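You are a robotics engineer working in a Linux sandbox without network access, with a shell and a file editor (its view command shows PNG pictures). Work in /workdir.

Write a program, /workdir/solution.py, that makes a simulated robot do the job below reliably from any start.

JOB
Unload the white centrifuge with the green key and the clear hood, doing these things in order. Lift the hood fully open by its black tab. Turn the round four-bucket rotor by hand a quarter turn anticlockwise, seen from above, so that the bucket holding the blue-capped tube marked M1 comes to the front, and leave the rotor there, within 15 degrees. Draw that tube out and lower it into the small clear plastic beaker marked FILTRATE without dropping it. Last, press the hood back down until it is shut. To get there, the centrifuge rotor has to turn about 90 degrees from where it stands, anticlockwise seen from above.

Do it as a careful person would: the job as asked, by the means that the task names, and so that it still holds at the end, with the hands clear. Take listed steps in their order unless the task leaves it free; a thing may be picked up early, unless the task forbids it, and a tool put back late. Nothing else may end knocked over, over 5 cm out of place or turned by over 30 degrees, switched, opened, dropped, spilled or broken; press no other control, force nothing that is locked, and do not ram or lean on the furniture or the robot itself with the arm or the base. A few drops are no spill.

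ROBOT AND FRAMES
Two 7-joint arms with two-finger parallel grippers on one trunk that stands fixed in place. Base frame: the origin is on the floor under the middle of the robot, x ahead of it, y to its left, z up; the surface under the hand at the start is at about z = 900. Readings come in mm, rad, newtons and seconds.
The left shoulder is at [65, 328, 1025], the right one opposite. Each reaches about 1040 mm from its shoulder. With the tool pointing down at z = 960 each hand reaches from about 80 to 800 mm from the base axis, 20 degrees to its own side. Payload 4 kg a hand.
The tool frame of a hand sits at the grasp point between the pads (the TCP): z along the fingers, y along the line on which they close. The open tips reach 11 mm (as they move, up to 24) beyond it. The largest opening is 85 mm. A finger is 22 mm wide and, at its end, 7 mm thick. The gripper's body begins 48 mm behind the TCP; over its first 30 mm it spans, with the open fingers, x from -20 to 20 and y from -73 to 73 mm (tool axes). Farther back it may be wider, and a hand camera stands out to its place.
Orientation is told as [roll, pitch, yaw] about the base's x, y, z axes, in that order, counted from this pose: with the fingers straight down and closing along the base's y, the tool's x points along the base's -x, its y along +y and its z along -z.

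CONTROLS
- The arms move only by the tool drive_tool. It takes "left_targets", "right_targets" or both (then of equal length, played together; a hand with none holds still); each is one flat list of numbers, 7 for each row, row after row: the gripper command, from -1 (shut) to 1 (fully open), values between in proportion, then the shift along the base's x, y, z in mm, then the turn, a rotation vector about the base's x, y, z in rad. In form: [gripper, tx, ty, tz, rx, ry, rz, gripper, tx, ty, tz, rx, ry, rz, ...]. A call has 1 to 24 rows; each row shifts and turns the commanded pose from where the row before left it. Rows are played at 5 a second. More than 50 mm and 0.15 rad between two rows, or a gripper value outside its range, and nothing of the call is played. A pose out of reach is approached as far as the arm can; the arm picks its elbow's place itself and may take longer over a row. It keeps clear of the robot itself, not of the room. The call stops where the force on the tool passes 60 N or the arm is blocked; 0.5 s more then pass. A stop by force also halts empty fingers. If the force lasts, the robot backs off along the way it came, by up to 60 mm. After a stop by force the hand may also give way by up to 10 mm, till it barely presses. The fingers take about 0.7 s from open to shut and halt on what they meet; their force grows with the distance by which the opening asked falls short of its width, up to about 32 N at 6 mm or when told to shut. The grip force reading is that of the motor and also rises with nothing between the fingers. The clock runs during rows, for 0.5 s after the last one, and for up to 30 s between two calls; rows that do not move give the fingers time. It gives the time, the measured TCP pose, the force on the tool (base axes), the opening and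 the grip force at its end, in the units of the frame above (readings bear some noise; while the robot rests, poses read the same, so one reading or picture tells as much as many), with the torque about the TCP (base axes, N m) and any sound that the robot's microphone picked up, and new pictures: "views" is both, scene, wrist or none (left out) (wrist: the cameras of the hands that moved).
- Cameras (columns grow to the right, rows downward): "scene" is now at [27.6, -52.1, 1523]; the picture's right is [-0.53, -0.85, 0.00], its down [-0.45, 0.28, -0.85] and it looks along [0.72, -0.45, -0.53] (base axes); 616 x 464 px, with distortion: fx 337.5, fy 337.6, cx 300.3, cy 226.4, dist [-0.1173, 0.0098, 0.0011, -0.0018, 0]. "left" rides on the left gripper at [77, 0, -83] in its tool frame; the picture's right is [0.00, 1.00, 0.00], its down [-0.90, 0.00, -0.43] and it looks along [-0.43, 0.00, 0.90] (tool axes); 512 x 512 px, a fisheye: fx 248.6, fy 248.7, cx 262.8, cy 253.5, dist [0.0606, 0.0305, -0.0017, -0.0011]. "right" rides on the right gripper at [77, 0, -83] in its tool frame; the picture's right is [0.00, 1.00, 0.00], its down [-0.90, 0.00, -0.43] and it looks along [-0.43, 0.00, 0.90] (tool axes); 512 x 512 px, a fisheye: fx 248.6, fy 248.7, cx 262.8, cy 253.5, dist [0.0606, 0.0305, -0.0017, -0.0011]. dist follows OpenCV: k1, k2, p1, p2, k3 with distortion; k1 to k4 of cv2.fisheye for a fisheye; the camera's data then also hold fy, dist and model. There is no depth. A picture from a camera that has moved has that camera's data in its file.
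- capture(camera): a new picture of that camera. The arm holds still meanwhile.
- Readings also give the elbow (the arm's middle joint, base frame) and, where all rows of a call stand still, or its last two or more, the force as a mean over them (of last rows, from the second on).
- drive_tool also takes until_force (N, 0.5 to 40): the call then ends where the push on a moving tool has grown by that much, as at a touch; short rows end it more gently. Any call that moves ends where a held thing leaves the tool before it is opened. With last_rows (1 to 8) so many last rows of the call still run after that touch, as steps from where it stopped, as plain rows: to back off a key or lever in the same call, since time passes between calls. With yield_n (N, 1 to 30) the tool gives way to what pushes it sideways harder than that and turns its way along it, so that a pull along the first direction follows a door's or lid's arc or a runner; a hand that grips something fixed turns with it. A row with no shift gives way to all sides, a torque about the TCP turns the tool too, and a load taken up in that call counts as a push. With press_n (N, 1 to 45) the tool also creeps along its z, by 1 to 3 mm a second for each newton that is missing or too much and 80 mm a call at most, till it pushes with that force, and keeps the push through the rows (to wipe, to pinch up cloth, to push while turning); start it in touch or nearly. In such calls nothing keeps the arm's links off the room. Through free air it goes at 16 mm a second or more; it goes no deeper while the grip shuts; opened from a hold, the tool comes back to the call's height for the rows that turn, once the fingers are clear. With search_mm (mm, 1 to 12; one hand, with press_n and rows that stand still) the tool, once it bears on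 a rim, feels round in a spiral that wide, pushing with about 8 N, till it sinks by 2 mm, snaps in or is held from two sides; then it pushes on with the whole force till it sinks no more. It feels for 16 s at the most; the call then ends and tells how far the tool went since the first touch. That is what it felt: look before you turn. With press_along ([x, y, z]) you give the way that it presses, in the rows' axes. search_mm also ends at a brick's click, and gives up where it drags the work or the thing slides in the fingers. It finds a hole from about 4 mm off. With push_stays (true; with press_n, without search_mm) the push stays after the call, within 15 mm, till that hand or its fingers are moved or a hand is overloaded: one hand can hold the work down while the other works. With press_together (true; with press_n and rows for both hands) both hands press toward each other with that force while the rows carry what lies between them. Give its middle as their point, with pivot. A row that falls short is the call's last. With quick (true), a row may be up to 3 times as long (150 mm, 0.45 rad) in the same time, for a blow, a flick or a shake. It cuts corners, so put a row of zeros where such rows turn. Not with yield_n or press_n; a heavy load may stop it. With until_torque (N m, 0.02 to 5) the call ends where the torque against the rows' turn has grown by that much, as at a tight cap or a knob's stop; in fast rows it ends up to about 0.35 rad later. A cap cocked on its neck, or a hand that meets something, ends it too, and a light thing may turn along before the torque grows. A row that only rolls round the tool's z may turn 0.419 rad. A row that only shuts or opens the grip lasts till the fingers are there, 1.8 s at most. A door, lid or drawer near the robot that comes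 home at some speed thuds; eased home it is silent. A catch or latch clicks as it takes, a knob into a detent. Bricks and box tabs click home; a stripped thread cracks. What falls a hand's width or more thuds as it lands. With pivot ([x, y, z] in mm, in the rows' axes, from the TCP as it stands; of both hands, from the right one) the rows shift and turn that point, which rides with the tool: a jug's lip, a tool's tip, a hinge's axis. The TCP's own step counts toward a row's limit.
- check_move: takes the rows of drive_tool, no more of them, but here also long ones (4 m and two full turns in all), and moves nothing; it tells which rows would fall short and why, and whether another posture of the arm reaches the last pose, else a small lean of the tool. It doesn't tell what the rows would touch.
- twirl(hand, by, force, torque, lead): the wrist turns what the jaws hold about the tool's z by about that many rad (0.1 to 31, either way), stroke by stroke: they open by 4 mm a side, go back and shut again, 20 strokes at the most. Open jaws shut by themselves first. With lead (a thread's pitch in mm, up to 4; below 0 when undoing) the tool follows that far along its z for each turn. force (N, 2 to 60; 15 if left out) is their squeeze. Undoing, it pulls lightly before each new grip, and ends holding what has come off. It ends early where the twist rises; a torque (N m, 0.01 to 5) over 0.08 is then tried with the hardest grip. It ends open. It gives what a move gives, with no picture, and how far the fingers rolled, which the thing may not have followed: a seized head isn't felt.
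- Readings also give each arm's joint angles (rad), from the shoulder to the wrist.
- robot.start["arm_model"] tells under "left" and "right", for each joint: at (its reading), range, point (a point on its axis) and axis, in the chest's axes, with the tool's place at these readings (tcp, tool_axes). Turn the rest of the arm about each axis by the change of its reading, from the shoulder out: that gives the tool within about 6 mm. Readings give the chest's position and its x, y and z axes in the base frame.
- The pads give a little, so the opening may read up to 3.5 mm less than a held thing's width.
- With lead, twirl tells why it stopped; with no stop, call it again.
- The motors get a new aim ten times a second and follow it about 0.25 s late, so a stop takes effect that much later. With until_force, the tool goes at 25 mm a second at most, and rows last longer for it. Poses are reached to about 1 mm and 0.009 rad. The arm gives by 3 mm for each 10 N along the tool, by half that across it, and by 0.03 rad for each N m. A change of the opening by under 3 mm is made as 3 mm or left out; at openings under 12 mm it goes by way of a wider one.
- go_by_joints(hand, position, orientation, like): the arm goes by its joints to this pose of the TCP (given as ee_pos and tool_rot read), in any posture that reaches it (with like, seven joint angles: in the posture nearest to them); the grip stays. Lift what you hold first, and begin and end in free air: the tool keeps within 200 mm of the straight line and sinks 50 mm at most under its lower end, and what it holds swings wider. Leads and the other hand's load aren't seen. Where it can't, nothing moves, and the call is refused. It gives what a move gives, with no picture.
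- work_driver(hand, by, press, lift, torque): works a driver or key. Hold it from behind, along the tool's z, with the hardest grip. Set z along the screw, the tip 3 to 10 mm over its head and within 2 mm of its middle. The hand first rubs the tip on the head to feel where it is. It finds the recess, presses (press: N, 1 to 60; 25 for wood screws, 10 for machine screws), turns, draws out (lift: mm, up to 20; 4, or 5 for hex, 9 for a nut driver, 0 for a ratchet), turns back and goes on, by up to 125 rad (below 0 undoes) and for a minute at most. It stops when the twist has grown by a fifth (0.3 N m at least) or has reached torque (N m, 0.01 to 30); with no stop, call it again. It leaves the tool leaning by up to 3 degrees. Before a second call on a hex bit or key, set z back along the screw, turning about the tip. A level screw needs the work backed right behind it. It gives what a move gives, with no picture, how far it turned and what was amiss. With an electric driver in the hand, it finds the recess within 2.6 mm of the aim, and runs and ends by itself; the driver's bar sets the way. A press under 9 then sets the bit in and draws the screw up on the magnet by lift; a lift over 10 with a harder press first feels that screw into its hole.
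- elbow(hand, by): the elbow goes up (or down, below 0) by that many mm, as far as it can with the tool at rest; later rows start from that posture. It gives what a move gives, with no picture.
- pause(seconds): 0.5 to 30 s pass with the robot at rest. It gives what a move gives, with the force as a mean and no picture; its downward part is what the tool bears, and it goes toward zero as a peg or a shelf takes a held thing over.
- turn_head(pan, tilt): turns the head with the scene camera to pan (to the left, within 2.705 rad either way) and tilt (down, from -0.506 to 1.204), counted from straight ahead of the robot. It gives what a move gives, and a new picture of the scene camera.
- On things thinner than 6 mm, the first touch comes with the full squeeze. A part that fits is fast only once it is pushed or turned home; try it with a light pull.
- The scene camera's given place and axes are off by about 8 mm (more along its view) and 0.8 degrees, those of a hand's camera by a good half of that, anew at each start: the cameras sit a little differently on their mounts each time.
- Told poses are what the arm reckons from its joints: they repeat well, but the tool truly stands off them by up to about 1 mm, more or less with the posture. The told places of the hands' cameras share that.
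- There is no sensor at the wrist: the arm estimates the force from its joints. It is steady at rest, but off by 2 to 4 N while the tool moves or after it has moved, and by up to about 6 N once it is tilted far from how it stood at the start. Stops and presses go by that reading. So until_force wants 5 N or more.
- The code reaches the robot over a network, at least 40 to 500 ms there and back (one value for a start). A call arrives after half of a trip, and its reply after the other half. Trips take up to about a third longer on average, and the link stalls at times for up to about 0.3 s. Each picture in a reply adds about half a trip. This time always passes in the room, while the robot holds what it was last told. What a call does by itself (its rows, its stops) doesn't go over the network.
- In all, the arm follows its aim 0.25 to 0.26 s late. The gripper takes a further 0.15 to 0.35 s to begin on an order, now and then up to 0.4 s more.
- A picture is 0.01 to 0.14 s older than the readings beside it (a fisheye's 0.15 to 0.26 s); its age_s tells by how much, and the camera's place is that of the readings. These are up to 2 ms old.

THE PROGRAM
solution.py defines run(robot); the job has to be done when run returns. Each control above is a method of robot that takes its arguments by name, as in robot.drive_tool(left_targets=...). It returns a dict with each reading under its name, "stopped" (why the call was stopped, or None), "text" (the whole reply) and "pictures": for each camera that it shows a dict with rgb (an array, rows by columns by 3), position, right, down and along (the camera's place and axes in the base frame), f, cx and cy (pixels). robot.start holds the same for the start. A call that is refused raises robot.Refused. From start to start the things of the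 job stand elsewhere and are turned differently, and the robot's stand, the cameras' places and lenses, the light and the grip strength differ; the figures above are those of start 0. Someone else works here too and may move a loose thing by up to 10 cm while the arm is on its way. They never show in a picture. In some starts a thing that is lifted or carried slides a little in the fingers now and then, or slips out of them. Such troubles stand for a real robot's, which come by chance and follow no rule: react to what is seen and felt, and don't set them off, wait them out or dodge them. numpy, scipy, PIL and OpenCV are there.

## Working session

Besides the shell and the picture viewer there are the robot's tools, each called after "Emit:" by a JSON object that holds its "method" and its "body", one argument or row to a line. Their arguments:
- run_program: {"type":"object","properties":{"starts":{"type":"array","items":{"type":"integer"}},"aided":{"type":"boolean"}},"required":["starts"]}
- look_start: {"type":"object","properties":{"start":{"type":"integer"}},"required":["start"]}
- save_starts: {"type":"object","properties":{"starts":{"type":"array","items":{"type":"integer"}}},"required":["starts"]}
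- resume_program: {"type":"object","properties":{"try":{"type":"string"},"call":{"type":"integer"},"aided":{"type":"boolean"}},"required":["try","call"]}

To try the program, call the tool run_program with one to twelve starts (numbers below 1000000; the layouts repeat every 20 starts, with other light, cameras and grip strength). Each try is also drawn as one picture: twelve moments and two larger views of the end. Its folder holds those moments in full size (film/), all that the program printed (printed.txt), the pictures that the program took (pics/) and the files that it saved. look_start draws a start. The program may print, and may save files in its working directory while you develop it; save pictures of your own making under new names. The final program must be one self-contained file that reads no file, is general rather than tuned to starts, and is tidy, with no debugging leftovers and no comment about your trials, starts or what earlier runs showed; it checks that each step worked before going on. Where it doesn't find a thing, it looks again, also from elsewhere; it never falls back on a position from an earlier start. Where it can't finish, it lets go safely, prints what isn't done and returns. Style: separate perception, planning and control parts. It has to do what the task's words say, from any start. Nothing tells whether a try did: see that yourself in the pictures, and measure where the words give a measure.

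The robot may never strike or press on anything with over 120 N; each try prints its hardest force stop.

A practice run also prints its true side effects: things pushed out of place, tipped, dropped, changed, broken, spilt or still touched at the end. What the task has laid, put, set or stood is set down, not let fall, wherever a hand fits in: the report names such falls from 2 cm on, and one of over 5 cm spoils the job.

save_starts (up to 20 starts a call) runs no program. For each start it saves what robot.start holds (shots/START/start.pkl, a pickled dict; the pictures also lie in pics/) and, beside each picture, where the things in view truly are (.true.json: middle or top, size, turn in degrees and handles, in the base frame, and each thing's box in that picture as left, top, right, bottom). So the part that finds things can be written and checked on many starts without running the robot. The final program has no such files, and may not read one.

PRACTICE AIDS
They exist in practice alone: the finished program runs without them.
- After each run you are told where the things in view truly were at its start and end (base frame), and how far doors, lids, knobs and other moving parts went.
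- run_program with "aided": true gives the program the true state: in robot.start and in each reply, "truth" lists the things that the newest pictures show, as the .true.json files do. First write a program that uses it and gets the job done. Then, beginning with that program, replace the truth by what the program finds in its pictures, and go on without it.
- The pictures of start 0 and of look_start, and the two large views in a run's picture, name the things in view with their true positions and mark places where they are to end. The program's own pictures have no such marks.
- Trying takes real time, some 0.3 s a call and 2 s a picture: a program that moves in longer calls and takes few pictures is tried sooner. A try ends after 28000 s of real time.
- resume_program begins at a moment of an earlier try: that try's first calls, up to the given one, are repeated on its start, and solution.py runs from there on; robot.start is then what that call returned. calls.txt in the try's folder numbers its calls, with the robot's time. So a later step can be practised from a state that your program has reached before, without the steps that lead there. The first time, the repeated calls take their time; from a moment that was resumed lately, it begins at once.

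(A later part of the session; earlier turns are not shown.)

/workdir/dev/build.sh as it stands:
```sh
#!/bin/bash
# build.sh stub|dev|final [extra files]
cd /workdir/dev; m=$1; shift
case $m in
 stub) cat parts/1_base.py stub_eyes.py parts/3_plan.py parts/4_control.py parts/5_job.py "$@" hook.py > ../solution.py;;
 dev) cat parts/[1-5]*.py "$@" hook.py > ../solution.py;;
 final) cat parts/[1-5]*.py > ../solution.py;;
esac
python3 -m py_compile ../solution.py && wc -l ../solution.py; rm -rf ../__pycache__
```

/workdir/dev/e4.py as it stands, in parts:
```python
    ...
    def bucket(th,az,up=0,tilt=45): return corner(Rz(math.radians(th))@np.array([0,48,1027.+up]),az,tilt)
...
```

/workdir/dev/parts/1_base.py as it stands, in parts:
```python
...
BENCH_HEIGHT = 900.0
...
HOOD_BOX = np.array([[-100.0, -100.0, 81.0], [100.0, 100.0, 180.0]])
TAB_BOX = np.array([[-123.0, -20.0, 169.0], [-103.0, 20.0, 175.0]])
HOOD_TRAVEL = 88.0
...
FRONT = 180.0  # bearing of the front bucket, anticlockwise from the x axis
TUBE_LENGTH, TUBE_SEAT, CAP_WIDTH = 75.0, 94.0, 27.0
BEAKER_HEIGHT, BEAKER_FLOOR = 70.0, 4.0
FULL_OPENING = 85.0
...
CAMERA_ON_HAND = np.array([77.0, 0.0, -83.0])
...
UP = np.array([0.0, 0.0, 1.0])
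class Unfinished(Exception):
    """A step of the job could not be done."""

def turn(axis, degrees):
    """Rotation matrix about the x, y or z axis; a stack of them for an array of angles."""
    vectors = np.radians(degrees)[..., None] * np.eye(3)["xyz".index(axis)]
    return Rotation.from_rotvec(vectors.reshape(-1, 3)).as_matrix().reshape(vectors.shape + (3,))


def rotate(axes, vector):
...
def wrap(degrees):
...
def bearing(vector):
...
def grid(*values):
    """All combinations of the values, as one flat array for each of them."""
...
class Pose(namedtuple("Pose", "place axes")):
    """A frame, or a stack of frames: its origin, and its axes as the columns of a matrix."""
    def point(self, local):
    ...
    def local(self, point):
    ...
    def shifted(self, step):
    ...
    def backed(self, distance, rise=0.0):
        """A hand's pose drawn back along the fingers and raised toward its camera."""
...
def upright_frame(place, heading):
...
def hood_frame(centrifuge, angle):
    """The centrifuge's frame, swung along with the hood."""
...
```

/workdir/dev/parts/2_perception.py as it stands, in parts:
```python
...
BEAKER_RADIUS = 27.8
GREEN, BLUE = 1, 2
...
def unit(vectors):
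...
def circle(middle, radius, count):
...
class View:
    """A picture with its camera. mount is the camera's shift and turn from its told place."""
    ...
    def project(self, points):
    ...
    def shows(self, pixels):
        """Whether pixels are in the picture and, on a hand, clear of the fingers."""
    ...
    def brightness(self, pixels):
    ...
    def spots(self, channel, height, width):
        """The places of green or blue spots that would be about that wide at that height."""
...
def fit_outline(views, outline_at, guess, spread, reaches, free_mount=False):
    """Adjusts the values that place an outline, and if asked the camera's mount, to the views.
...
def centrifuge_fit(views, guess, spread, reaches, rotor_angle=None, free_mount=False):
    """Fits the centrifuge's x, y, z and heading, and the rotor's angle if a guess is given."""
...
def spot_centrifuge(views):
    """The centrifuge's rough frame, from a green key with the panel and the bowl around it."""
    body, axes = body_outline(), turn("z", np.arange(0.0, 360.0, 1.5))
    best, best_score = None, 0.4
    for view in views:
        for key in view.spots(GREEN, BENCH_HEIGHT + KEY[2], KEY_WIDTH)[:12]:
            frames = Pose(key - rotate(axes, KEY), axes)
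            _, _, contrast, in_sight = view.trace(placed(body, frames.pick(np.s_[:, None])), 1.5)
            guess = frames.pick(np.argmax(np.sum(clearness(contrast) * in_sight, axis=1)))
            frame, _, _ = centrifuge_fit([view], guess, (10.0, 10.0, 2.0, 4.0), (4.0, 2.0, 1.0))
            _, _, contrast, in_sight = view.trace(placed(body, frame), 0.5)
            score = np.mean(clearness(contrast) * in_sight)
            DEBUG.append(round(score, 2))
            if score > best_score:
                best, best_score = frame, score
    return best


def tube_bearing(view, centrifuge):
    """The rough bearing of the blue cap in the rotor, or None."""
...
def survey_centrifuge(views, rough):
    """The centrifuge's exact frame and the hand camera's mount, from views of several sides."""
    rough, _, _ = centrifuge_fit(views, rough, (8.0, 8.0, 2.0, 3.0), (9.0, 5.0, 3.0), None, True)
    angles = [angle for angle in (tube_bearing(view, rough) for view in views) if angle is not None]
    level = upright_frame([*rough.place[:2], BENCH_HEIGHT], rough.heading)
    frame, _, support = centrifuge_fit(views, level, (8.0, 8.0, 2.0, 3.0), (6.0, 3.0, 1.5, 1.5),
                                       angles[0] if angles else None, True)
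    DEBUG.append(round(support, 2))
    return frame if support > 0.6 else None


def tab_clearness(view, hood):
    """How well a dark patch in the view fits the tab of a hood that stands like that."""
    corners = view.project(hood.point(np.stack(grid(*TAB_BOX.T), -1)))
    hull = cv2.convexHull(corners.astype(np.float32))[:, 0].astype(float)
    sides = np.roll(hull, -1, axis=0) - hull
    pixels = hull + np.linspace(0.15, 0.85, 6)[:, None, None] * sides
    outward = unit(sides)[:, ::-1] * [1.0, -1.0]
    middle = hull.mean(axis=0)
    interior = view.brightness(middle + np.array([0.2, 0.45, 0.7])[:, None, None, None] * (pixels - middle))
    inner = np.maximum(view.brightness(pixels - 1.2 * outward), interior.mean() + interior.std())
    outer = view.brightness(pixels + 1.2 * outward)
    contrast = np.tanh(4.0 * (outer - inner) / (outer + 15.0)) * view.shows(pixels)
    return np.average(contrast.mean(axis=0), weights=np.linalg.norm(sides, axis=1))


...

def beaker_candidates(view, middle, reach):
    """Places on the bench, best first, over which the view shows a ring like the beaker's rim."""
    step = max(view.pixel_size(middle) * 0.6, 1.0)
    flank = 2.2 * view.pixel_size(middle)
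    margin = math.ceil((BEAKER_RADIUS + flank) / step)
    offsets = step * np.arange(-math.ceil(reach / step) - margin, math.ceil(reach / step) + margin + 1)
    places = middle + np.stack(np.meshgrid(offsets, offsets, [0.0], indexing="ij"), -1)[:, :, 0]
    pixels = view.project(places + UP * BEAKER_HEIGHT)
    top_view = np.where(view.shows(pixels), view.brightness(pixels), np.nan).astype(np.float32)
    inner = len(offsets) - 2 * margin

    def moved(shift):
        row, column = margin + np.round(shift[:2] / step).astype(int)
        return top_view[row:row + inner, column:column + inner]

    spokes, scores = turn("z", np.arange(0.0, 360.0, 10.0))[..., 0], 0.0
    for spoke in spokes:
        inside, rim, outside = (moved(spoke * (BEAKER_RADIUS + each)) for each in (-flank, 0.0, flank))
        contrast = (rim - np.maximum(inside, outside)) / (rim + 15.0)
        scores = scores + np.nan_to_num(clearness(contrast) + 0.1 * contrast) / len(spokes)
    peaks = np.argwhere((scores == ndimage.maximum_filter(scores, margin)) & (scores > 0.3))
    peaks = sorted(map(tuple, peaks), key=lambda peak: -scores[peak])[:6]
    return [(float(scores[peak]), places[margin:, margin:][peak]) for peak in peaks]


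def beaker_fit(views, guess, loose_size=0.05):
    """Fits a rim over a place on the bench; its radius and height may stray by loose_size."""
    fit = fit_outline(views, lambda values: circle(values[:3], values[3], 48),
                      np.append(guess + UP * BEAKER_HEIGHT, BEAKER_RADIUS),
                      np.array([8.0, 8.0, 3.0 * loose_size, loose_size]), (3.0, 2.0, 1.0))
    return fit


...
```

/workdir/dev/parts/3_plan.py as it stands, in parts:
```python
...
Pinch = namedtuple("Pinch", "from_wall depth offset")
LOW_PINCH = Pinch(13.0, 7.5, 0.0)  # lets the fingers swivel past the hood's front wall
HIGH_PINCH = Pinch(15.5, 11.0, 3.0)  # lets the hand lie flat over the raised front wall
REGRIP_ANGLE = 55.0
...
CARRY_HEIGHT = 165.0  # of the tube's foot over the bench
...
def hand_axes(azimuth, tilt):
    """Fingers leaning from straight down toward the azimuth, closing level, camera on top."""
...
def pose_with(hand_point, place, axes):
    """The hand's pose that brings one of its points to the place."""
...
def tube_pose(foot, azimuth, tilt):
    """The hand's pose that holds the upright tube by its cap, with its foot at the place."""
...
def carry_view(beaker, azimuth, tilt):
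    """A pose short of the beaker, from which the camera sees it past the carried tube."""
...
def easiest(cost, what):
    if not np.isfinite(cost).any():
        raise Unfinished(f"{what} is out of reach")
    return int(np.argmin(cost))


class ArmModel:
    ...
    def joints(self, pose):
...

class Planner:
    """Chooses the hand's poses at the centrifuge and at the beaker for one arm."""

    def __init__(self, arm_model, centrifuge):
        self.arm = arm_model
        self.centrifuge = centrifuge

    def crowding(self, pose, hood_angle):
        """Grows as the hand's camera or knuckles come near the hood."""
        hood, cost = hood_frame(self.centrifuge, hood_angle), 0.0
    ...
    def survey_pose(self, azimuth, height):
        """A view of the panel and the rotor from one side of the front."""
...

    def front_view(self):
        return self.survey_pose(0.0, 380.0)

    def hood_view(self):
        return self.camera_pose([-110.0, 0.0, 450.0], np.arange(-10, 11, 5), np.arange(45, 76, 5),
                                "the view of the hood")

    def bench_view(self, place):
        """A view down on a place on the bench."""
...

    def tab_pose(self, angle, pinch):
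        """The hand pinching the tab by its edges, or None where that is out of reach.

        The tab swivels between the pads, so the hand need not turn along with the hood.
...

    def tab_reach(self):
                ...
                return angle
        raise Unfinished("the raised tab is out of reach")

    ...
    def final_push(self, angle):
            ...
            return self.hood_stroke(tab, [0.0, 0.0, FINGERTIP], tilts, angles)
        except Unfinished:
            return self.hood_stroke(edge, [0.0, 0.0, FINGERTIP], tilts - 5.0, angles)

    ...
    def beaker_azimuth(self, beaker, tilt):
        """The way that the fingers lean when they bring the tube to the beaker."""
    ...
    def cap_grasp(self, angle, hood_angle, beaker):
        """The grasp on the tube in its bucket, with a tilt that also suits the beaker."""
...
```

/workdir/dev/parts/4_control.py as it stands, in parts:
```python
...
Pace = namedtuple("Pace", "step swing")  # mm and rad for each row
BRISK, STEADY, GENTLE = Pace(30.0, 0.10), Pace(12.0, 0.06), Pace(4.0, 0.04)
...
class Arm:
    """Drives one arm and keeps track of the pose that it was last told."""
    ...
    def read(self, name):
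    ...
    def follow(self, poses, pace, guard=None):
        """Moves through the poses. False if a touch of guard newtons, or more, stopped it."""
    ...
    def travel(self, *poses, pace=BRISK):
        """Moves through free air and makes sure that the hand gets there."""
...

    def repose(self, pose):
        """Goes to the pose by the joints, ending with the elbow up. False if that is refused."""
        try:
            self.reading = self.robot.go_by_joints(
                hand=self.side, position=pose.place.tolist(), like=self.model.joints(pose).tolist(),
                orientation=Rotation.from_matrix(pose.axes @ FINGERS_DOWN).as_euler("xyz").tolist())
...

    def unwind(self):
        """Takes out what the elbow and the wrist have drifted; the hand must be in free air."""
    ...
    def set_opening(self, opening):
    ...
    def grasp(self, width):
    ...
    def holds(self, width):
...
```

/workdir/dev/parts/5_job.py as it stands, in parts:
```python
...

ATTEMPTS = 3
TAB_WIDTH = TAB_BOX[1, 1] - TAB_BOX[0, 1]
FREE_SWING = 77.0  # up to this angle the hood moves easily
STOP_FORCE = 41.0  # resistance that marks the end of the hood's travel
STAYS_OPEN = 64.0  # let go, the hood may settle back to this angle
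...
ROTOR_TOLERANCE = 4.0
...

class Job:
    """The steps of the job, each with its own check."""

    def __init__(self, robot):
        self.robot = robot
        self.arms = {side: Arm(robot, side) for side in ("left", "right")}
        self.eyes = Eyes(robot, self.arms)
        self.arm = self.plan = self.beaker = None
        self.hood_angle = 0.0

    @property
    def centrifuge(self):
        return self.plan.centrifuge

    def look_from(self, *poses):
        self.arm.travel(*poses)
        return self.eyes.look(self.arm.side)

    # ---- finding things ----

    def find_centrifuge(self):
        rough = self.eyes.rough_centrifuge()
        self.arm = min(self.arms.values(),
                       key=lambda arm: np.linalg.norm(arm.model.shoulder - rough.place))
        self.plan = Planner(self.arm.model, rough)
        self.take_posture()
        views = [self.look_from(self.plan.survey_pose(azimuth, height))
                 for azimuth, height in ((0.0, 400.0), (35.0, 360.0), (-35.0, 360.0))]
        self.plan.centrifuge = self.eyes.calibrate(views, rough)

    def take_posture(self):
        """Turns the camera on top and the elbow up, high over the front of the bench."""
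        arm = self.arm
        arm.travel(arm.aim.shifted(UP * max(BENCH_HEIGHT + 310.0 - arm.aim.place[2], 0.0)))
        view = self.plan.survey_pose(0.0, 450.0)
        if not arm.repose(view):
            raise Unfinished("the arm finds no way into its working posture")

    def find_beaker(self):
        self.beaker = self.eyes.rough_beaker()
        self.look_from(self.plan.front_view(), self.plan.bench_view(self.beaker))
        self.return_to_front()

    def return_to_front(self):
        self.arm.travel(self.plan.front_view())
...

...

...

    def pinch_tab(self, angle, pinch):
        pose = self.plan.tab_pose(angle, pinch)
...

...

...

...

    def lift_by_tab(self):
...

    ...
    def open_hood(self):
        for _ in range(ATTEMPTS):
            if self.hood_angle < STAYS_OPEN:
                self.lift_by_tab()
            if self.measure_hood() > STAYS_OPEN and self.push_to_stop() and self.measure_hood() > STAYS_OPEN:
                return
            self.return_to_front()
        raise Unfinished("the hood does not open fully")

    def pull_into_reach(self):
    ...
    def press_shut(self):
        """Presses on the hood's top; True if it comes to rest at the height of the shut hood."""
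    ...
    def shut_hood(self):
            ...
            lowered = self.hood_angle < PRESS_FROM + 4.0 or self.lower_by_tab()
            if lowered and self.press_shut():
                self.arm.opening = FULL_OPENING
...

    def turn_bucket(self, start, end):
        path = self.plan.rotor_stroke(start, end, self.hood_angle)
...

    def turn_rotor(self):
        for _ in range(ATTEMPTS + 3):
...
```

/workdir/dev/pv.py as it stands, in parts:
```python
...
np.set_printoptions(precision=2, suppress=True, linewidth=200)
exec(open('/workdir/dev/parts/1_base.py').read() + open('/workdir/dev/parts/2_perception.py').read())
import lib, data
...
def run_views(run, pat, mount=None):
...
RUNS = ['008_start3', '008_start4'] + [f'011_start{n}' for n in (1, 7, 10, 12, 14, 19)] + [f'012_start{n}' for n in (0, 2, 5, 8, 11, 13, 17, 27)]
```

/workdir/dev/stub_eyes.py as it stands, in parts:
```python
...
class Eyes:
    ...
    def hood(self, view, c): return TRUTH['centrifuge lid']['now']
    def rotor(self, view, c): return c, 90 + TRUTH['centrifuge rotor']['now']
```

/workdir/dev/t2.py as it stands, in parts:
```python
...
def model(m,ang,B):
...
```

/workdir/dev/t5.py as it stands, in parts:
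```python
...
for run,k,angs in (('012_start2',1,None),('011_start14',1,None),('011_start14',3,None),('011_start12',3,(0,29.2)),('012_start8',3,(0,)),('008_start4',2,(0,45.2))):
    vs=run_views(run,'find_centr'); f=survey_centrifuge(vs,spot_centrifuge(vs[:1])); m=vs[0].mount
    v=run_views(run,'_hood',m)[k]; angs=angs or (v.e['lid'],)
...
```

View /workdir/tmp/m.png

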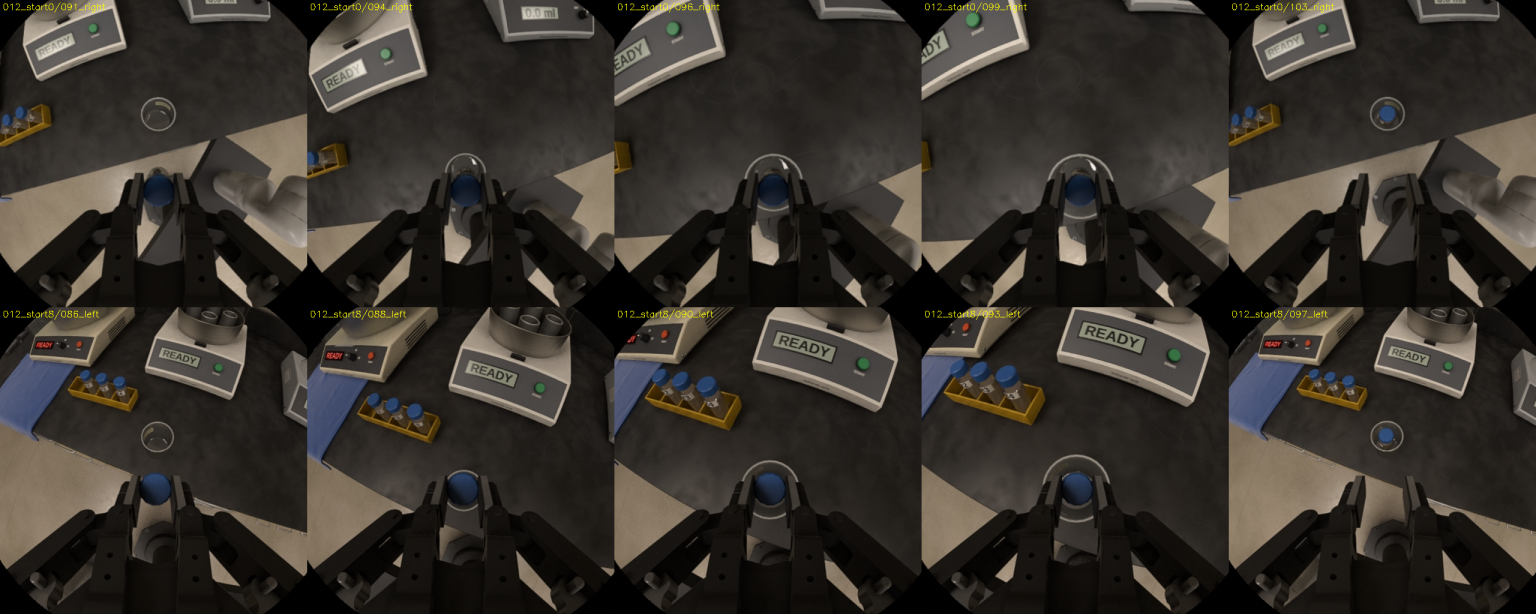

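```bash
cd /workdir/dev; python3 - <<'EOF'
p='parts/2_perception.py'; s=open(p).read()
s=s.replace("            DEBUG.append(round(score, 2))\n","").replace("    DEBUG.append(round(support, 2))\n","")
old=s[s.index('def tab_clearness('):s.index('def beaker_candidates(')]
new='''def track_centrifuge(view, last):
    """The centrifuge's frame in a new view: where it last was, or else wherever it is seen."""
    frame, _, support = centrifuge_fit([view], last, (1.5, 1.5, 0.3, 0.4), (3.0, 2.0, 1.0))
    if support > 0.6:
        return frame
    rough = spot_centrifuge([view])
    if rough is None:
        return None
    level = upright_frame([*rough.place[:2], last.place[2]], rough.heading)
    frame, _, support = centrifuge_fit([view], level, (8.0, 8.0, 0.3, 3.0), (4.0, 2.0, 1.0))
    return frame if support > 0.6 else None


def rotor_bearing(view, centrifuge, guess):
    """The exact bearing of the bucket that stands near the guess."""
    _, angle, _ = centrifuge_fit([view], centrifuge, (0.5, 0.5, 0.3, 0.2), (9.0, 5.0, 2.0, 1.0), guess)
    return float(angle)


def tab_evidence(view, hood):
    """How well a dark patch fits the tab of a hood that stands so, and how much of it is in sight."""
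    corners = view.project(hood.point(np.stack(grid(*TAB_BOX.T), -1)))
    hull = cv2.convexHull(corners.astype(np.float32))[:, 0].astype(float)
    sides, middle = np.roll(hull, -1, axis=0) - hull, hull.mean(axis=0)
    pixels = hull + np.linspace(0.15, 0.85, 6)[:, None, None] * sides
    outward = unit(sides)[:, ::-1] * [1.0, -1.0]
    interior = view.brightness(middle + np.multiply.outer([0.2, 0.45, 0.7], pixels - middle))
    inner = np.maximum(view.brightness(pixels - 1.2 * outward), interior.mean())
    outer, in_sight = view.brightness(pixels + 1.2 * outward), view.shows(pixels)
    contrast = np.tanh(4.0 * (outer - inner) / (outer + 15.0))
    return np.average([np.mean(contrast * in_sight, axis=0), np.mean(in_sight, axis=0)],
                      axis=1, weights=np.linalg.norm(sides, axis=1))


def hood_angle(views, centrifuge, least_score):
    """The hood's angle from where its black tab is seen, or None."""
    angles = np.arange(-2.0, HOOD_TRAVEL + 2.0, 0.4)
    evidence, in_sight = np.transpose([
        sum(tab_evidence(view, hood_frame(centrifuge, angle)) for view in views) for angle in angles])
    scores = evidence / np.maximum(in_sight, 1.0)
    k = np.argmax(scores); DEBUG.append((angles[k], round(max(scores), 2), round(max(s for a, s in zip(angles, scores) if abs(a - angles[k]) > 7), 2)))
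    return max(float(angles[np.argmax(scores)]), 0.0) if scores.max() > least_score else None


'''
s=s.replace(old,new)
old=s[s.index('def beaker_fit('):]
new='''def beaker_fit(views, guess):
    """The beaker's place near the guess and the support for it.

    With two or more views the rim's height and radius are measured too, and have to be right.
    """
    looseness = 0.02 if len(views) == 1 else 1.0
    expected = np.append(guess + UP * BEAKER_HEIGHT, BEAKER_RADIUS)
    fit = fit_outline(views, lambda values: circle(values[:3], values[3], 48), expected,
                      np.array([6.0, 6.0, 12.0 * looseness, 3.0 * looseness]), (5.0, 3.0, 1.5))
    right_size = np.all(np.abs(fit.values - expected)[2:] < [9.0, 2.5])
    return np.append(fit.values[:2], guess[2]), fit.support * right_size


def spot_beaker(view, middle, reach):
    """The place of the beaker within reach of the middle, or None."""
    for _, guess in beaker_candidates(view, middle, reach):
        place, support = beaker_fit([view], guess)
        if support > 0.7:
            return place
    return None


def cap_in_beaker(view, beaker):
    caps = view.spots(BLUE, beaker[2] + BEAKER_FLOOR + TUBE_LENGTH - 5.0, CAP_WIDTH)
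    return any(np.linalg.norm((cap - beaker)[:2]) < BEAKER_RADIUS for cap in caps)


class Eyes:
    """Takes pictures, and keeps what has been learnt about the cameras' mounts."""

    def __init__(self, robot, arms):
        self.robot, self.arms = robot, arms
        self.mounts = {}

    def view(self, camera, picture):
        finger_gap = self.arms[camera].gap if camera in self.arms else None
        return View(picture, self.mounts.get(camera, np.zeros(6)), finger_gap)

    def first_views(self):
        return [self.view(camera, picture) for camera, picture in self.robot.start["pictures"].items()]

    def look(self, camera):
        return self.view(camera, self.robot.capture(camera=camera)["pictures"][camera])


DEBUG = []
'''
s=s.replace(old,new)
open(p,'w').write(s)
EOF
cat > t4.py <<'EOF'
from pv import *
for run in RUNS:
    vs=run_views(run,'find_centr'); f=survey_centrifuge(vs,spot_centrifuge(vs[:1])); m=vs[0].mount; s=run[4:]
    for V in (vs[1:2],vs[2:],vs[1:],vs):
        hood_angle(V,f,.4); a,sc,s2=DEBUG[-1]; s+=f" {a:.1f}({sc*100:.0f},{s2*100:.0f})"
    print(s,end=' |\n' if RUNS.index(run)%2 else ' | ')
EOF
time python3 t4.py
```

```text
start3 0.8(69,48) 0.8(80,39) 0.8(75,44) 0.8(74,27) | start4 0.8(68,58) 0.8(78,42) 0.8(73,44) 0.8(72,29) |
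start1 0.8(70,50) 0.8(75,36) 0.8(72,36) 0.8(71,30) | start7 0.8(68,29) 0.8(75,39) 0.8(72,34) 0.8(71,34) |
start10 0.8(64,52) 0.8(77,48) 0.8(70,49) 0.8(73,34) | start12 0.8(61,59) 0.8(74,50) 0.8(68,54) 0.8(69,42) |
start14 0.8(68,57) 0.8(75,47) 0.8(71,52) 0.8(72,32) | start19 0.8(69,57) 0.8(74,39) 0.8(71,48) 0.8(70,27) |
start0 0.8(63,57) 0.8(76,53) 0.8(69,55) 0.8(69,36) | start2 0.8(66,45) 0.8(75,55) 0.8(71,46) 0.8(71,49) |
start5 0.8(64,38) 0.8(75,57) 0.8(70,47) 0.8(71,26) | start8 0.8(64,49) 0.8(73,40) 0.8(68,37) 0.8(69,49) |
start11 0.8(71,45) 0.8(78,46) 0.8(74,32) 0.8(74,16) | start13 0.8(66,51) 0.8(77,54) 0.8(72,53) 0.8(73,23) |
start17 0.8(67,51) 0.8(74,56) 0.8(70,44) 0.8(71,20) | start27 0.8(68,31) 0.8(76,53) 0.8(72,41) 0.8(69,41) |
real	0m13.276s
user	0m12.508s
sys	0m0.327s
```

```bash
cd /workdir/dev; cat > t6.py <<'EOF'
from pv import *
import pv
D=[]
for run in RUNS[2:]:
    vs=run_views(run,'find_centr'); f=survey_centrifuge(vs,spot_centrifuge(vs[:1])); m=vs[0].mount
    D+=[(v,hood_frame(f,v.e['lid'])) for v in vs+run_views(run,'measure_hood',m)[:1]*3]
def cost(x):
    TAB_BOX[:]=[[x[0],-x[4],x[2]],[x[1],x[4],x[3]]]; return -np.mean([tab_evidence(*d)[0] for d in D])
x0=np.array([-122.5,-101.5,169,175,20]); print(cost(x0))
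r=optimize.minimize(cost,x0,method='Nelder-Mead',options=dict(initial_simplex=np.vstack([x0,x0+np.eye(5)*1.5]),maxfev=150)); print(r.x,r.fun)
EOF
python3 t6.py
```

```text
-0.7243143665570284
[-122.38  -99.39  171.56  175.96   19.71] -0.9035995050505916
```

```bash
cd /workdir/dev; python3 - <<'EOF'
p='parts/1_base.py'; s=open(p).read()
s=s.replace("[[-123.0, -20.0, 169.0], [-103.0, 20.0, 175.0]]","[[-122.3, -20.0, 171.5], [-100.0, 20.0, 176.0]]")
open(p,'w').write(s)
p='parts/3_plan.py'; s=open(p).read()
s=s.replace("Pinch(13.0, 7.5, 0.0)","Pinch(15.5, 8.0, 0.0)").replace("Pinch(15.5, 11.0, 3.0)","Pinch(18.5, 11.5, 3.0)")
s=s.replace('''    def front_view(self):
        return self.survey_pose(0.0, 380.0)
''','''    def front_view(self):
        return self.survey_pose(0.0, 380.0)

    def side_views(self):
        return [self.survey_pose(azimuth, 360.0) for azimuth in (35.0, -35.0)]
''')
s=s.replace('''    def tab_pose(self, angle, pinch):''','''    def bench_sweep(self):
        """Places around the centrifuge's front to look for things on the bench."""
        places = [(-320.0, 0.0), (-300.0, -280.0), (-300.0, 280.0), (-300.0, -520.0), (-300.0, 520.0)]
        return [self.centrifuge.point([*place, 0.0]) for place in places]

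    def tab_pose(self, angle, pinch):''')
s=s.replace('''class Planner:
''','''def lookout_pose(arm_model, azimuth):
    """A high pose near the shoulder, with the camera looking out over the bench."""
    eye = arm_model.shoulder + rotate(turn("z", azimuth), [420.0, 0.0, 380.0])
    return pose_with(CAMERA_ON_HAND, eye, hand_axes(azimuth, 55.0))


def stand_aside(arm_model, pose):
    """A hand's pose, raised and swung outward round its shoulder."""
    swing = turn("z", 50.0 * np.sign(arm_model.shoulder[1]))
    return Pose(arm_model.shoulder + rotate(swing, pose.place - arm_model.shoulder) + UP * 80.0,
                swing @ pose.axes)


class Planner:
''')
open(p,'w').write(s)

p='parts/5_job.py'; s=open(p).read()
old=s[s.index('class Job:'):s.index('    def pinch_tab(')]
new='''class Job:
    """The steps of the job, each with its own check."""

    def __init__(self, robot):
        self.arms = {side: Arm(robot, side) for side in ("left", "right")}
        self.eyes = Eyes(robot, self.arms)
        self.arm = self.plan = self.beaker = self.bucket = self.tilt = None
        self.hood_angle = 0.0

    @property
    def centrifuge(self):
        return self.plan.centrifuge

    def look_from(self, *poses):
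        self.arm.travel(*poses)
        return self.eyes.look(self.arm.side)

    def return_to_front(self):
        self.arm.travel(self.plan.front_view())
        self.arm.unwind()

    def look_at_centrifuge(self):
        """A view from the front, which also brings the centrifuge's frame up to date."""
        self.return_to_front()
        for pose in (self.plan.front_view(), *self.plan.side_views()):
            view = self.look_from(pose)
            frame = track_centrifuge(view, self.centrifuge)
            if frame is not None:
                self.plan.centrifuge = frame
                return view
        raise Unfinished("the centrifuge is lost from sight")

    # ---- finding things ----

    def scout(self):
        """Looks round with one hand's camera after the other until the centrifuge is seen."""
        for arm in self.arms.values():
            home, posture = arm.aim, arm.read("joint angles")
            outward = np.sign(arm.model.shoulder[1])
            arm.rise_to(CRUISE_HEIGHT)
            for azimuth in (20.0 * outward, 65.0 * outward, -25.0 * outward):
                arm.repose(lookout_pose(arm.model, azimuth))
                rough = spot_centrifuge([self.eyes.look(arm.side), self.eyes.look("scene")])
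                if rough is not None:
                    break
            if rough is None or arm is not self.nearest_arm(rough.place):
                arm.repose(home.shifted(UP * 50.0), posture)
            if rough is not None:
                return rough
        raise Unfinished("the centrifuge is nowhere to be seen")

    def nearest_arm(self, place):
        return min(self.arms.values(), key=lambda arm: np.linalg.norm(arm.model.shoulder - place))

    def take_posture(self):
        """Turns the camera on top and the elbow up, high over the front of the bench."""
        self.arm.rise_to(CRUISE_HEIGHT)
        view = self.plan.survey_pose(0.0, 450.0)
        halfway = lookout_pose(self.arm.model, bearing(view.place - self.arm.model.shoulder))
        if not (self.arm.repose(view) or self.arm.repose(halfway)):
            raise Unfinished("the arm finds no way into its working posture")

    def find_centrifuge(self):
        rough = spot_centrifuge(self.eyes.first_views()) or self.scout()
        for _ in range(ATTEMPTS):
            self.arm = self.nearest_arm(rough.place)
            self.plan = Planner(self.arm.model, rough)
            self.take_posture()
            first = self.look_from(self.plan.survey_pose(0.0, 400.0))
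            self.plan.centrifuge = spot_centrifuge([first]) or rough
            views = [first, *map(self.look_from, self.plan.side_views())]
            frame = survey_centrifuge(views, self.centrifuge)
            if frame is not None:
                self.plan.centrifuge = frame
                self.eyes.mounts[self.arm.side] = first.mount
                self.hood_angle = hood_angle(views, frame, 0.55) or 0.0
                return
            rough = self.scout()
        raise Unfinished("the centrifuge cannot be measured")

    def confirm_beaker(self, guess):
        """Looks at a place from two sides. Gives the beaker's place if it stands near there."""
        aside = 50.0 * self.centrifuge.axes[:, 1]
        try:
            first = self.look_from(self.plan.bench_view(guess + aside))
            place = spot_beaker(first, guess, 220.0)
            if place is None:
                return None
            side = 1.0 if (place - first.told.place) @ aside > 0.0 else -1.0
            second = self.look_from(self.plan.bench_view(place + side * aside))
        except OutOfReach:
            return None
        place, support = beaker_fit([first, second], place)
        return place if support > 0.7 else None

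    def find_beaker(self):
        self.return_to_front()
        middle = self.centrifuge.point([-300.0, 0.0, 0.0])
        views = [self.eyes.look("scene"), self.eyes.look(self.arm.side), *self.eyes.first_views()]
        rings = sorted((ring for view in views for ring in beaker_candidates(view, middle, 600.0)),
                       key=lambda ring: -ring[0])
        guesses = [place for score, place in rings if score > 0.55 and self.plan.is_bare_bench(place)]
        for guess in guesses[:3] + self.plan.bench_sweep():
            self.beaker = self.confirm_beaker(guess)
            if self.beaker is not None:
                self.make_room()
                return
        raise Unfinished("the beaker is nowhere to be seen")

    def make_room(self):
        """Takes the idle hand aside if it hangs near the beaker."""
        for arm in self.arms.values():
            if arm is not self.arm and np.linalg.norm((arm.aim.place - self.beaker)[:2]) < 330.0:
                arm.follow([stand_aside(arm.model, arm.aim)], BRISK)

    # ---- the hood ----

    def measure_hood(self, likely_raised=True):
        self.arm.opening = FULL_OPENING
        views, angle = [], None
        if likely_raised:
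            views.append(self.look_from(self.plan.hood_view()))
            angle = hood_angle(views, self.centrifuge, 0.75)
        if angle is None:
            views += [self.look_at_centrifuge(), *map(self.look_from, self.plan.side_views())]
            angle = hood_angle(views, self.centrifuge, 0.45)
            self.return_to_front()
        if angle is None:
            raise Unfinished("the hood's tab is not to be seen")
        self.hood_angle = angle
        return angle

'''
s=s.replace(old,new)
s=s.replace("ATTEMPTS = 3\n","ATTEMPTS = 3\nCRUISE_HEIGHT = BENCH_HEIGHT + 310.0\n")
s=s.replace('''            if self.hood_angle < STAYS_OPEN:
                self.lift_by_tab()
''','''            self.look_at_centrifuge()
            if self.hood_angle < STAYS_OPEN:
                self.lift_by_tab()
''').replace('''                return
            self.return_to_front()
        raise Unfinished("the hood does not open fully")''','''                return
        raise Unfinished("the hood does not open fully")''')
old=s[s.index('            if lowered and self.press_shut():'):s.index('    def turn_bucket(')]
new='''            if lowered and self.press_shut() and self.measure_hood(likely_raised=False) < 1.5:
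                return
            self.look_at_centrifuge()
        raise Unfinished("the hood does not shut")

    # ---- the rotor ----

    def measure_rotor(self):
        """Finds the bearing of the tube's bucket. True if the tube is in it."""
        self.arm.opening = FULL_OPENING
        view = self.look_at_centrifuge()
        seen = tube_bearing(view, self.centrifuge)
        if seen is None and self.bucket is None:
            for pose in self.plan.side_views():
                if seen is None:
                    view = self.look_from(pose)
                    seen = tube_bearing(view, self.centrifuge)
            if seen is None:
                raise Unfinished("no blue cap is to be seen in the rotor")
        guess = self.bucket if seen is None else seen
        self.bucket = FRONT + wrap(rotor_bearing(view, self.centrifuge, guess) - FRONT)
        return seen is not None

'''
s=s.replace(old,new)
old=s[s.index('    def turn_rotor('):]
new='''    def turn_rotor(self, tolerance=ROTOR_TOLERANCE):
        for _ in range(ATTEMPTS + 3):
            self.measure_rotor()
            to_go = FRONT - self.bucket
            if abs(to_go) < tolerance:
                return
            end = self.bucket + to_go / math.ceil(abs(to_go) / 52.0)
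            self.turn_bucket(self.bucket, end)
            self.bucket = end
        raise Unfinished("the rotor does not come to the front")

    # ---- the tube ----

    def draw_tube(self):
        """Takes the tube by its cap and lifts it clear of the rotor. True if it is still held."""
        grasp, self.tilt = self.plan.cap_grasp(self.bucket, self.hood_angle, self.beaker)
        self.arm.opening = CAP_WIDTH + 18.0
        self.arm.travel(grasp.backed(80.0), grasp.backed(28.0))
        if self.arm.follow([grasp], GENTLE, guard=10.0) and self.arm.grasp(CAP_WIDTH):
            self.eyes.look(self.arm.side)
            lifted = self.arm.follow([grasp.shifted(UP * (CARRY_HEIGHT - TUBE_SEAT))], Pace(7.0, 0.04))
            self.eyes.look(self.arm.side)
            if lifted and self.arm.holds(CAP_WIDTH):
                self.arm.travel(self.arm.aim.shifted(-100.0 * self.centrifuge.axes[:, 0]), pace=STEADY)
                return True
        self.arm.set_opening(CAP_WIDTH + 18.0)
        self.arm.travel(self.arm.aim.backed(80.0), pace=STEADY)
        return False

    def beaker_is_below(self, least_support):
        place, support = beaker_fit([self.eyes.look(self.arm.side)], self.beaker)
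        if support > max(least_support, 0.6):
            self.beaker = place
        return support > least_support and self.arm.holds(CAP_WIDTH)

    def lower_tube(self, azimuth):
        """Lowers the tube until it stands on the beaker's floor. False, and raised, if it does not."""
        def lower_to(foot, pace, guard):
            return self.arm.follow([tube_pose(self.beaker + UP * foot, azimuth, self.tilt)], pace, guard)

        self.arm.travel(*(tube_pose(self.beaker + UP * (BEAKER_HEIGHT + over), azimuth, self.tilt)
                          for over in (50.0, 25.0)))
        if (self.beaker_is_below(0.3) and lower_to(25.0, GENTLE, 7.0) and self.beaker_is_below(0.55)
                and not lower_to(BEAKER_FLOOR - 8.0, Pace(2.5, 0.04), 6.0)):
            return True
        lower_to(BEAKER_HEIGHT + 50.0, STEADY, None)
        return False

    def place_tube(self):
        """Brings the held tube to the beaker. True if it is seen in the beaker afterwards."""
        for _ in range(ATTEMPTS + 1):
            azimuth = self.plan.beaker_azimuth(self.beaker, self.tilt)
            view = self.look_from(carry_view(self.beaker, azimuth, self.tilt))
            if not self.arm.holds(CAP_WIDTH):
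                return False
            place = spot_beaker(view, self.beaker, 140.0)
            if place is None:
                self.find_beaker()
            elif np.linalg.norm(place - self.beaker) > 25.0:
                self.beaker = place
                self.make_room()
            else:
                self.beaker = place
                if self.lower_tube(azimuth):
                    self.arm.set_opening(CAP_WIDTH + 5.0)
                    self.arm.travel(self.arm.aim.shifted(UP * 30.0), pace=GENTLE)
                    self.arm.opening = FULL_OPENING
                    view = self.look_from(carry_view(self.beaker, azimuth, self.tilt))
                    place = spot_beaker(view, self.beaker, 140.0)
                    return cap_in_beaker(view, self.beaker if place is None else place)
        raise Unfinished("the tube does not go into the beaker")

    def move_tube(self):
        for _ in range(ATTEMPTS + 1):
            if self.draw_tube() and self.place_tube():
                self.turn_rotor(tolerance=2.0 * ROTOR_TOLERANCE)
                return
            if not self.measure_rotor():
                raise Unfinished("the tube is lost")
        raise Unfinished("the tube does not come out")


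def run(robot):
    job = Job(robot)
    steps = [("find the centrifuge", job.find_centrifuge), ("find the beaker", job.find_beaker),
             ("open the hood", job.open_hood), ("turn the rotor", job.turn_rotor),
             ("move the tube to the beaker", job.move_tube), ("shut the hood", job.shut_hood)]
    for index, (name, step) in enumerate(steps):
        try:
            step()
        except (Unfinished, robot.Refused) as trouble:
            print(f"Stopped: {trouble}. Not done: {', '.join(left for left, _ in steps[index:])}.")
            return
    print("Done.")
'''
s=s.replace(old,new)
open(p,'w').write(s)

p='parts/1_base.py'; s=open(p).read()
s=s.replace('''def turn(axis''','''class OutOfReach(Unfinished):
    """The arm has no pose for what is wanted."""


def turn(axis''')
open(p,'w').write(s)
p='parts/3_plan.py'; s=open(p).read()
s=s.replace('raise Unfinished(f"{what} is out of reach")','raise OutOfReach(f"{what} is out of reach")').replace("        except Unfinished:","        except OutOfReach:").replace('raise Unfinished("the raised tab','raise OutOfReach("the raised tab')
s=s.replace('''    def bench_sweep(self):''','''    def is_bare_bench(self, place):
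        """Whether a place is clear of the centrifuge's body."""
        back, left, _ = self.centrifuge.local(place)
        return back < -200.0 or abs(left) > 135.0

    def bench_sweep(self):''')
open(p,'w').write(s)
p='parts/4_control.py'; s=open(p).read()
s=s.replace('''    def repose(self, pose):
        """Goes to the pose by the joints, ending with the elbow up. False if that is refused."""
        try:''','''    def rise_to(self, height):
        self.follow([self.aim.shifted(UP * max(height - self.aim.place[2], 0.0))], BRISK)

    def repose(self, pose, posture=None):
        """Goes to the pose by the joints, by default to an elbow-up posture. False if refused."""
        posture = self.model.joints(pose) if posture is None else posture
        try:''').replace("like=self.model.joints(pose).tolist()","like=posture.tolist()")
open(p,'w').write(s)
EOF
./build.sh dev
```

```text
1278 ../solution.py
```

Emit:
{"method": "run_program", "body": {
  "starts": [32,26,39],
  "aided": true
}}

```text
start 32: the program ran to its end; ended at 32 s after 17 calls; force stops 0; side effects: none; picture: runs/013_start32/film.png
truly, at the start (base frame, mm): centrifuge lid middle [873.0, 130.0, 1047.0], turned to -0.0 degrees (shut 0.0, open 88.0); centrifuge rotor middle [875.0, 130.0, 996.0], turned to -0.0 degrees (shut 0.0, open 360.0); centrifuge tube middle [875.0, 178.0, 1031.0], turned 90.0 degrees; plastic beaker middle [486.0, -170.0, 935.0], turned -85.0 degrees; centrifuge tube middle [590.0, 353.0, 941.0], turned -88.0 degrees; centrifuge tube middle [590.0, 307.0, 941.0], turned -86.0 degrees; centrifuge tube middle [590.0, 261.0, 941.0], turned -96.0 degrees; tube rack middle [590.0, 330.0, 915.0], turned -90.0 degrees; water bath start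 key middle [712.0, 470.0, 959.0], slid to -0.0 (shut 0.0, open 3.0); water bath temp dial middle [702.0, 540.0, 961.0], turned to 0.0 degrees (shut 0.0, open 180.0); filter pump switch middle [761.0, -370.0, 965.0], turned to 0.0 degrees (shut 0.0, open 90.0); microfibre cloth middle [552.0, 649.0, 901.0], its own corners [[411.0, 819.0, 866.0], [412.0, 496.0, 862.0], [706.0, 487.0, 903.0], [710.0, 805.0, 905.0]], 96% lying open
truly, at the end (base frame, mm): centrifuge lid middle [873.0, 130.0, 1047.0], turned to -0.0 degrees (shut 0.0, open 88.0); centrifuge rotor middle [875.0, 130.0, 996.0], turned to -0.0 degrees (shut 0.0, open 360.0); centrifuge tube middle [875.0, 178.0, 1031.0], turned 90.0 degrees; plastic beaker middle [486.0, -170.0, 935.0], turned -85.0 degrees; filter pump switch middle [761.0, -370.0, 965.0], turned to 0.0 degrees (shut 0.0, open 90.0); filter vent valve middle [818.0, -360.0, 1021.0], turned to 90.0 degrees (shut 0.0, open 90.0); centrifuge start key middle [732.0, 70.0, 963.0], slid to -0.0 (shut 0.0, open 3.0)
truly, parts that move: centrifuge lid turns from 0 (shut) to 88 (open) degrees: -0 at the start, -0 to -0 on the way, -0 at the end; centrifuge rotor turns from 0 (shut) to 360 (open) degrees: -0 at the start, -0 to -0 on the way, -0 at the end; water bath start key slides from 0 (shut) to 3 (open) mm: -0 at the start, -0 to -0 on the way, -0 at the end; water bath temp dial turns from 0 (shut) to 180 (open) degrees: 0 at the start, 0 to 0 on the way, 0 at the end; filter pump switch turns from 0 (shut) to 90 (open) degrees: 0 at the start, 0 to 0 on the way, 0 at the end; centrifuge start key slides from 0 (shut) to 3 (open) mm: -0 at the start, -0 to -0 on the way, -0 at the end; mud bench third unit top drawer slides from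 0 (shut) to 400 (open) mm: 0 at the start, 0 to 0 on the way, 0 at the end; filter vent valve turns from 0 (shut) to 90 (open) degrees: 90 at the start, 90 to 90 on the way, 90 at the end
Stopped: the arm falls short of a pose. Not done: find the beaker, open the hood, turn the rotor, move the tube to the beaker, shut the hood.

start 26: the program ran to its end; ended at 288 s after 124 calls; force stops 0; side effects: none; picture: runs/013_start26/film.png
truly, at the start (base frame, mm): centrifuge lid middle [709.0, -525.0, 1047.0], turned to -0.0 degrees (shut 0.0, open 88.0); centrifuge rotor middle [711.0, -527.0, 996.0], turned to -0.0 degrees (shut 0.0, open 360.0); centrifuge tube middle [745.0, -493.0, 1031.0], turned 45.0 degrees; plastic beaker middle [288.0, -477.0, 935.0], turned -103.0 degrees; centrifuge start key middle [567.0, -468.0, 963.0], slid to -0.0 (shut 0.0, open 3.0); centrifuge tube middle [602.0, -233.0, 941.0], turned -141.0 degrees; centrifuge tube middle [634.0, -200.0, 941.0], turned -131.0 degrees; tube rack middle [651.0, -184.0, 915.0], turned -135.0 degrees; mud bench third unit top drawer middle [398.0, -468.0, 768.0], slid to 0.0 (shut 0.0, open 400.0); centrifuge tube middle [667.0, -168.0, 941.0], turned -133.0 degrees; centrifuge middle [686.0, -502.0, 968.0], turned -135.0 degrees
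truly, at the end (base frame, mm): centrifuge lid middle [709.0, -525.0, 1047.0], turned to -0.0 degrees (shut 0.0, open 88.0); centrifuge rotor middle [711.0, -527.0, 996.0], turned to 88.8 degrees (shut 0.0, open 360.0); centrifuge tube middle [290.0, -475.0, 941.0], turned 95.0 degrees; plastic beaker middle [290.0, -476.0, 935.0], turned -103.0 degrees; centrifuge start key middle [567.0, -468.0, 963.0], slid to -0.0 (shut 0.0, open 3.0); centrifuge tube middle [602.0, -233.0, 941.0], turned -141.0 degrees; centrifuge tube middle [634.0, -200.0, 941.0], turned -131.0 degrees; centrifuge middle [686.0, -502.0, 968.0], turned -135.0 degrees; centrifuge tube middle [667.0, -168.0, 941.0], turned -133.0 degrees; tube rack middle [651.0, -184.0, 915.0], turned -135.0 degrees; water bath start key middle [836.0, -171.0, 959.0], slid to -0.0 (shut 0.0, open 3.0); mud bench third unit top drawer middle [398.0, -468.0, 768.0], slid to 0.0 (shut 0.0, open 400.0)
truly, parts that move: centrifuge lid turns from 0 (shut) to 88 (open) degrees: -0 at the start, -0 to 86.6 on the way, -0 at the end; centrifuge rotor turns from 0 (shut) to 360 (open) degrees: -0 at the start, -3.5 to 89.4 on the way, 88.8 at the end; centrifuge start key slides from 0 (shut) to 3 (open) mm: -0 at the start, -0 to -0 on the way, -0 at the end; mud bench third unit top drawer slides from 0 (shut) to 400 (open) mm: 0 at the start, 0 to 0 on the way, 0 at the end; water bath start key slides from 0 (shut) to 3 (open) mm: -0 at the start, -0 to -0 on the way, -0 at the end; filter vent valve turns from 0 (shut) to 90 (open) degrees: 90 at the start, 90 to 90 on the way, 90 at the end; water bath temp dial turns from 0 (shut) to 180 (open) degrees: 0 at the start, 0 to 0 on the way, 0 at the end; water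 bath hood turns from 0 (shut) to 88 (open) degrees: -0 at the start, -0 to -0 on the way, -0 at the end
Done.

start 39: the program ran to its end; ended at 242 s after 122 calls; force stops 0; side effects: none; picture: runs/013_start39/film.png
truly, at the start (base frame, mm): centrifuge lid middle [923.0, 80.0, 1047.0], turned to -0.0 degrees (shut 0.0, open 88.0); centrifuge rotor middle [925.0, 80.0, 996.0], turned to -0.0 degrees (shut 0.0, open 360.0); centrifuge tube middle [925.0, 128.0, 1031.0], turned 90.0 degrees; plastic beaker middle [671.0, 90.0, 935.0], turned 162.0 degrees; centrifuge tube middle [640.0, 303.0, 941.0], turned -88.0 degrees; centrifuge tube middle [640.0, 257.0, 941.0], turned -86.0 degrees; centrifuge tube middle [640.0, 211.0, 941.0], turned -96.0 degrees; tube rack middle [640.0, 280.0, 915.0], turned -90.0 degrees; microfibre cloth middle [602.0, 599.0, 901.0], its own corners [[461.0, 769.0, 866.0], [462.0, 446.0, 862.0], [756.0, 437.0, 903.0], [760.0, 755.0, 905.0]], 96% lying open; water bath start key middle [762.0, 420.0, 959.0], slid to -0.0 (shut 0.0, open 3.0); water bath temp dial middle [752.0, 490.0, 961.0], turned to 0.0 degrees (shut 0.0, open 180.0)
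truly, at the end (base frame, mm): centrifuge lid middle [923.0, 80.0, 1047.0], turned to -0.0 degrees (shut 0.0, open 88.0); centrifuge rotor middle [925.0, 80.0, 996.0], turned to 91.2 degrees (shut 0.0, open 360.0); centrifuge tube middle [670.0, 89.0, 941.0], turned -149.0 degrees; plastic beaker middle [671.0, 89.0, 935.0], turned 163.0 degrees; centrifuge start key middle [781.0, 20.0, 963.0], slid to -0.0 (shut 0.0, open 3.0); centrifuge tube middle [640.0, 211.0, 941.0], turned -96.0 degrees; centrifuge tube middle [640.0, 257.0, 941.0], turned -86.0 degrees; centrifuge middle [890.0, 80.0, 968.0], turned -90.0 degrees; centrifuge tube middle [640.0, 303.0, 941.0], turned -88.0 degrees; tube rack middle [640.0, 280.0, 915.0], turned -90.0 degrees; water bath start key middle [762.0, 420.0, 959.0], slid to -0.0 (shut 0.0, open 3.0); mud bench third unit top drawer middle [662.0, -100.0, 768.0], slid to 0.0 (shut 0.0, open 400.0)
truly, parts that move: centrifuge lid turns from 0 (shut) to 88 (open) degrees: -0 at the start, -0 to 86.3 on the way, -0 at the end; centrifuge rotor turns from 0 (shut) to 360 (open) degrees: -0 at the start, -0 to 91.5 on the way, 91.2 at the end; water bath start key slides from 0 (shut) to 3 (open) mm: -0 at the start, -0 to -0 on the way, -0 at the end; water bath temp dial turns from 0 (shut) to 180 (open) degrees: 0 at the start, 0 to 0 on the way, 0 at the end; centrifuge start key slides from 0 (shut) to 3 (open) mm: -0 at the start, -0 to -0 on the way, -0 at the end; mud bench third unit top drawer slides from 0 (shut) to 400 (open) mm: 0 at the start, 0 to 0 on the way, 0 at the end; water bath hood turns from 0 (shut) to 88 (open) degrees: -0 at the start, -0 to -0 on the way, -0 at the end; mud bench third unit second drawer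 slides from 0 (shut) to 400 (open) mm: 0 at the start, 0 to 0 on the way, 0 at the end
Done.
```

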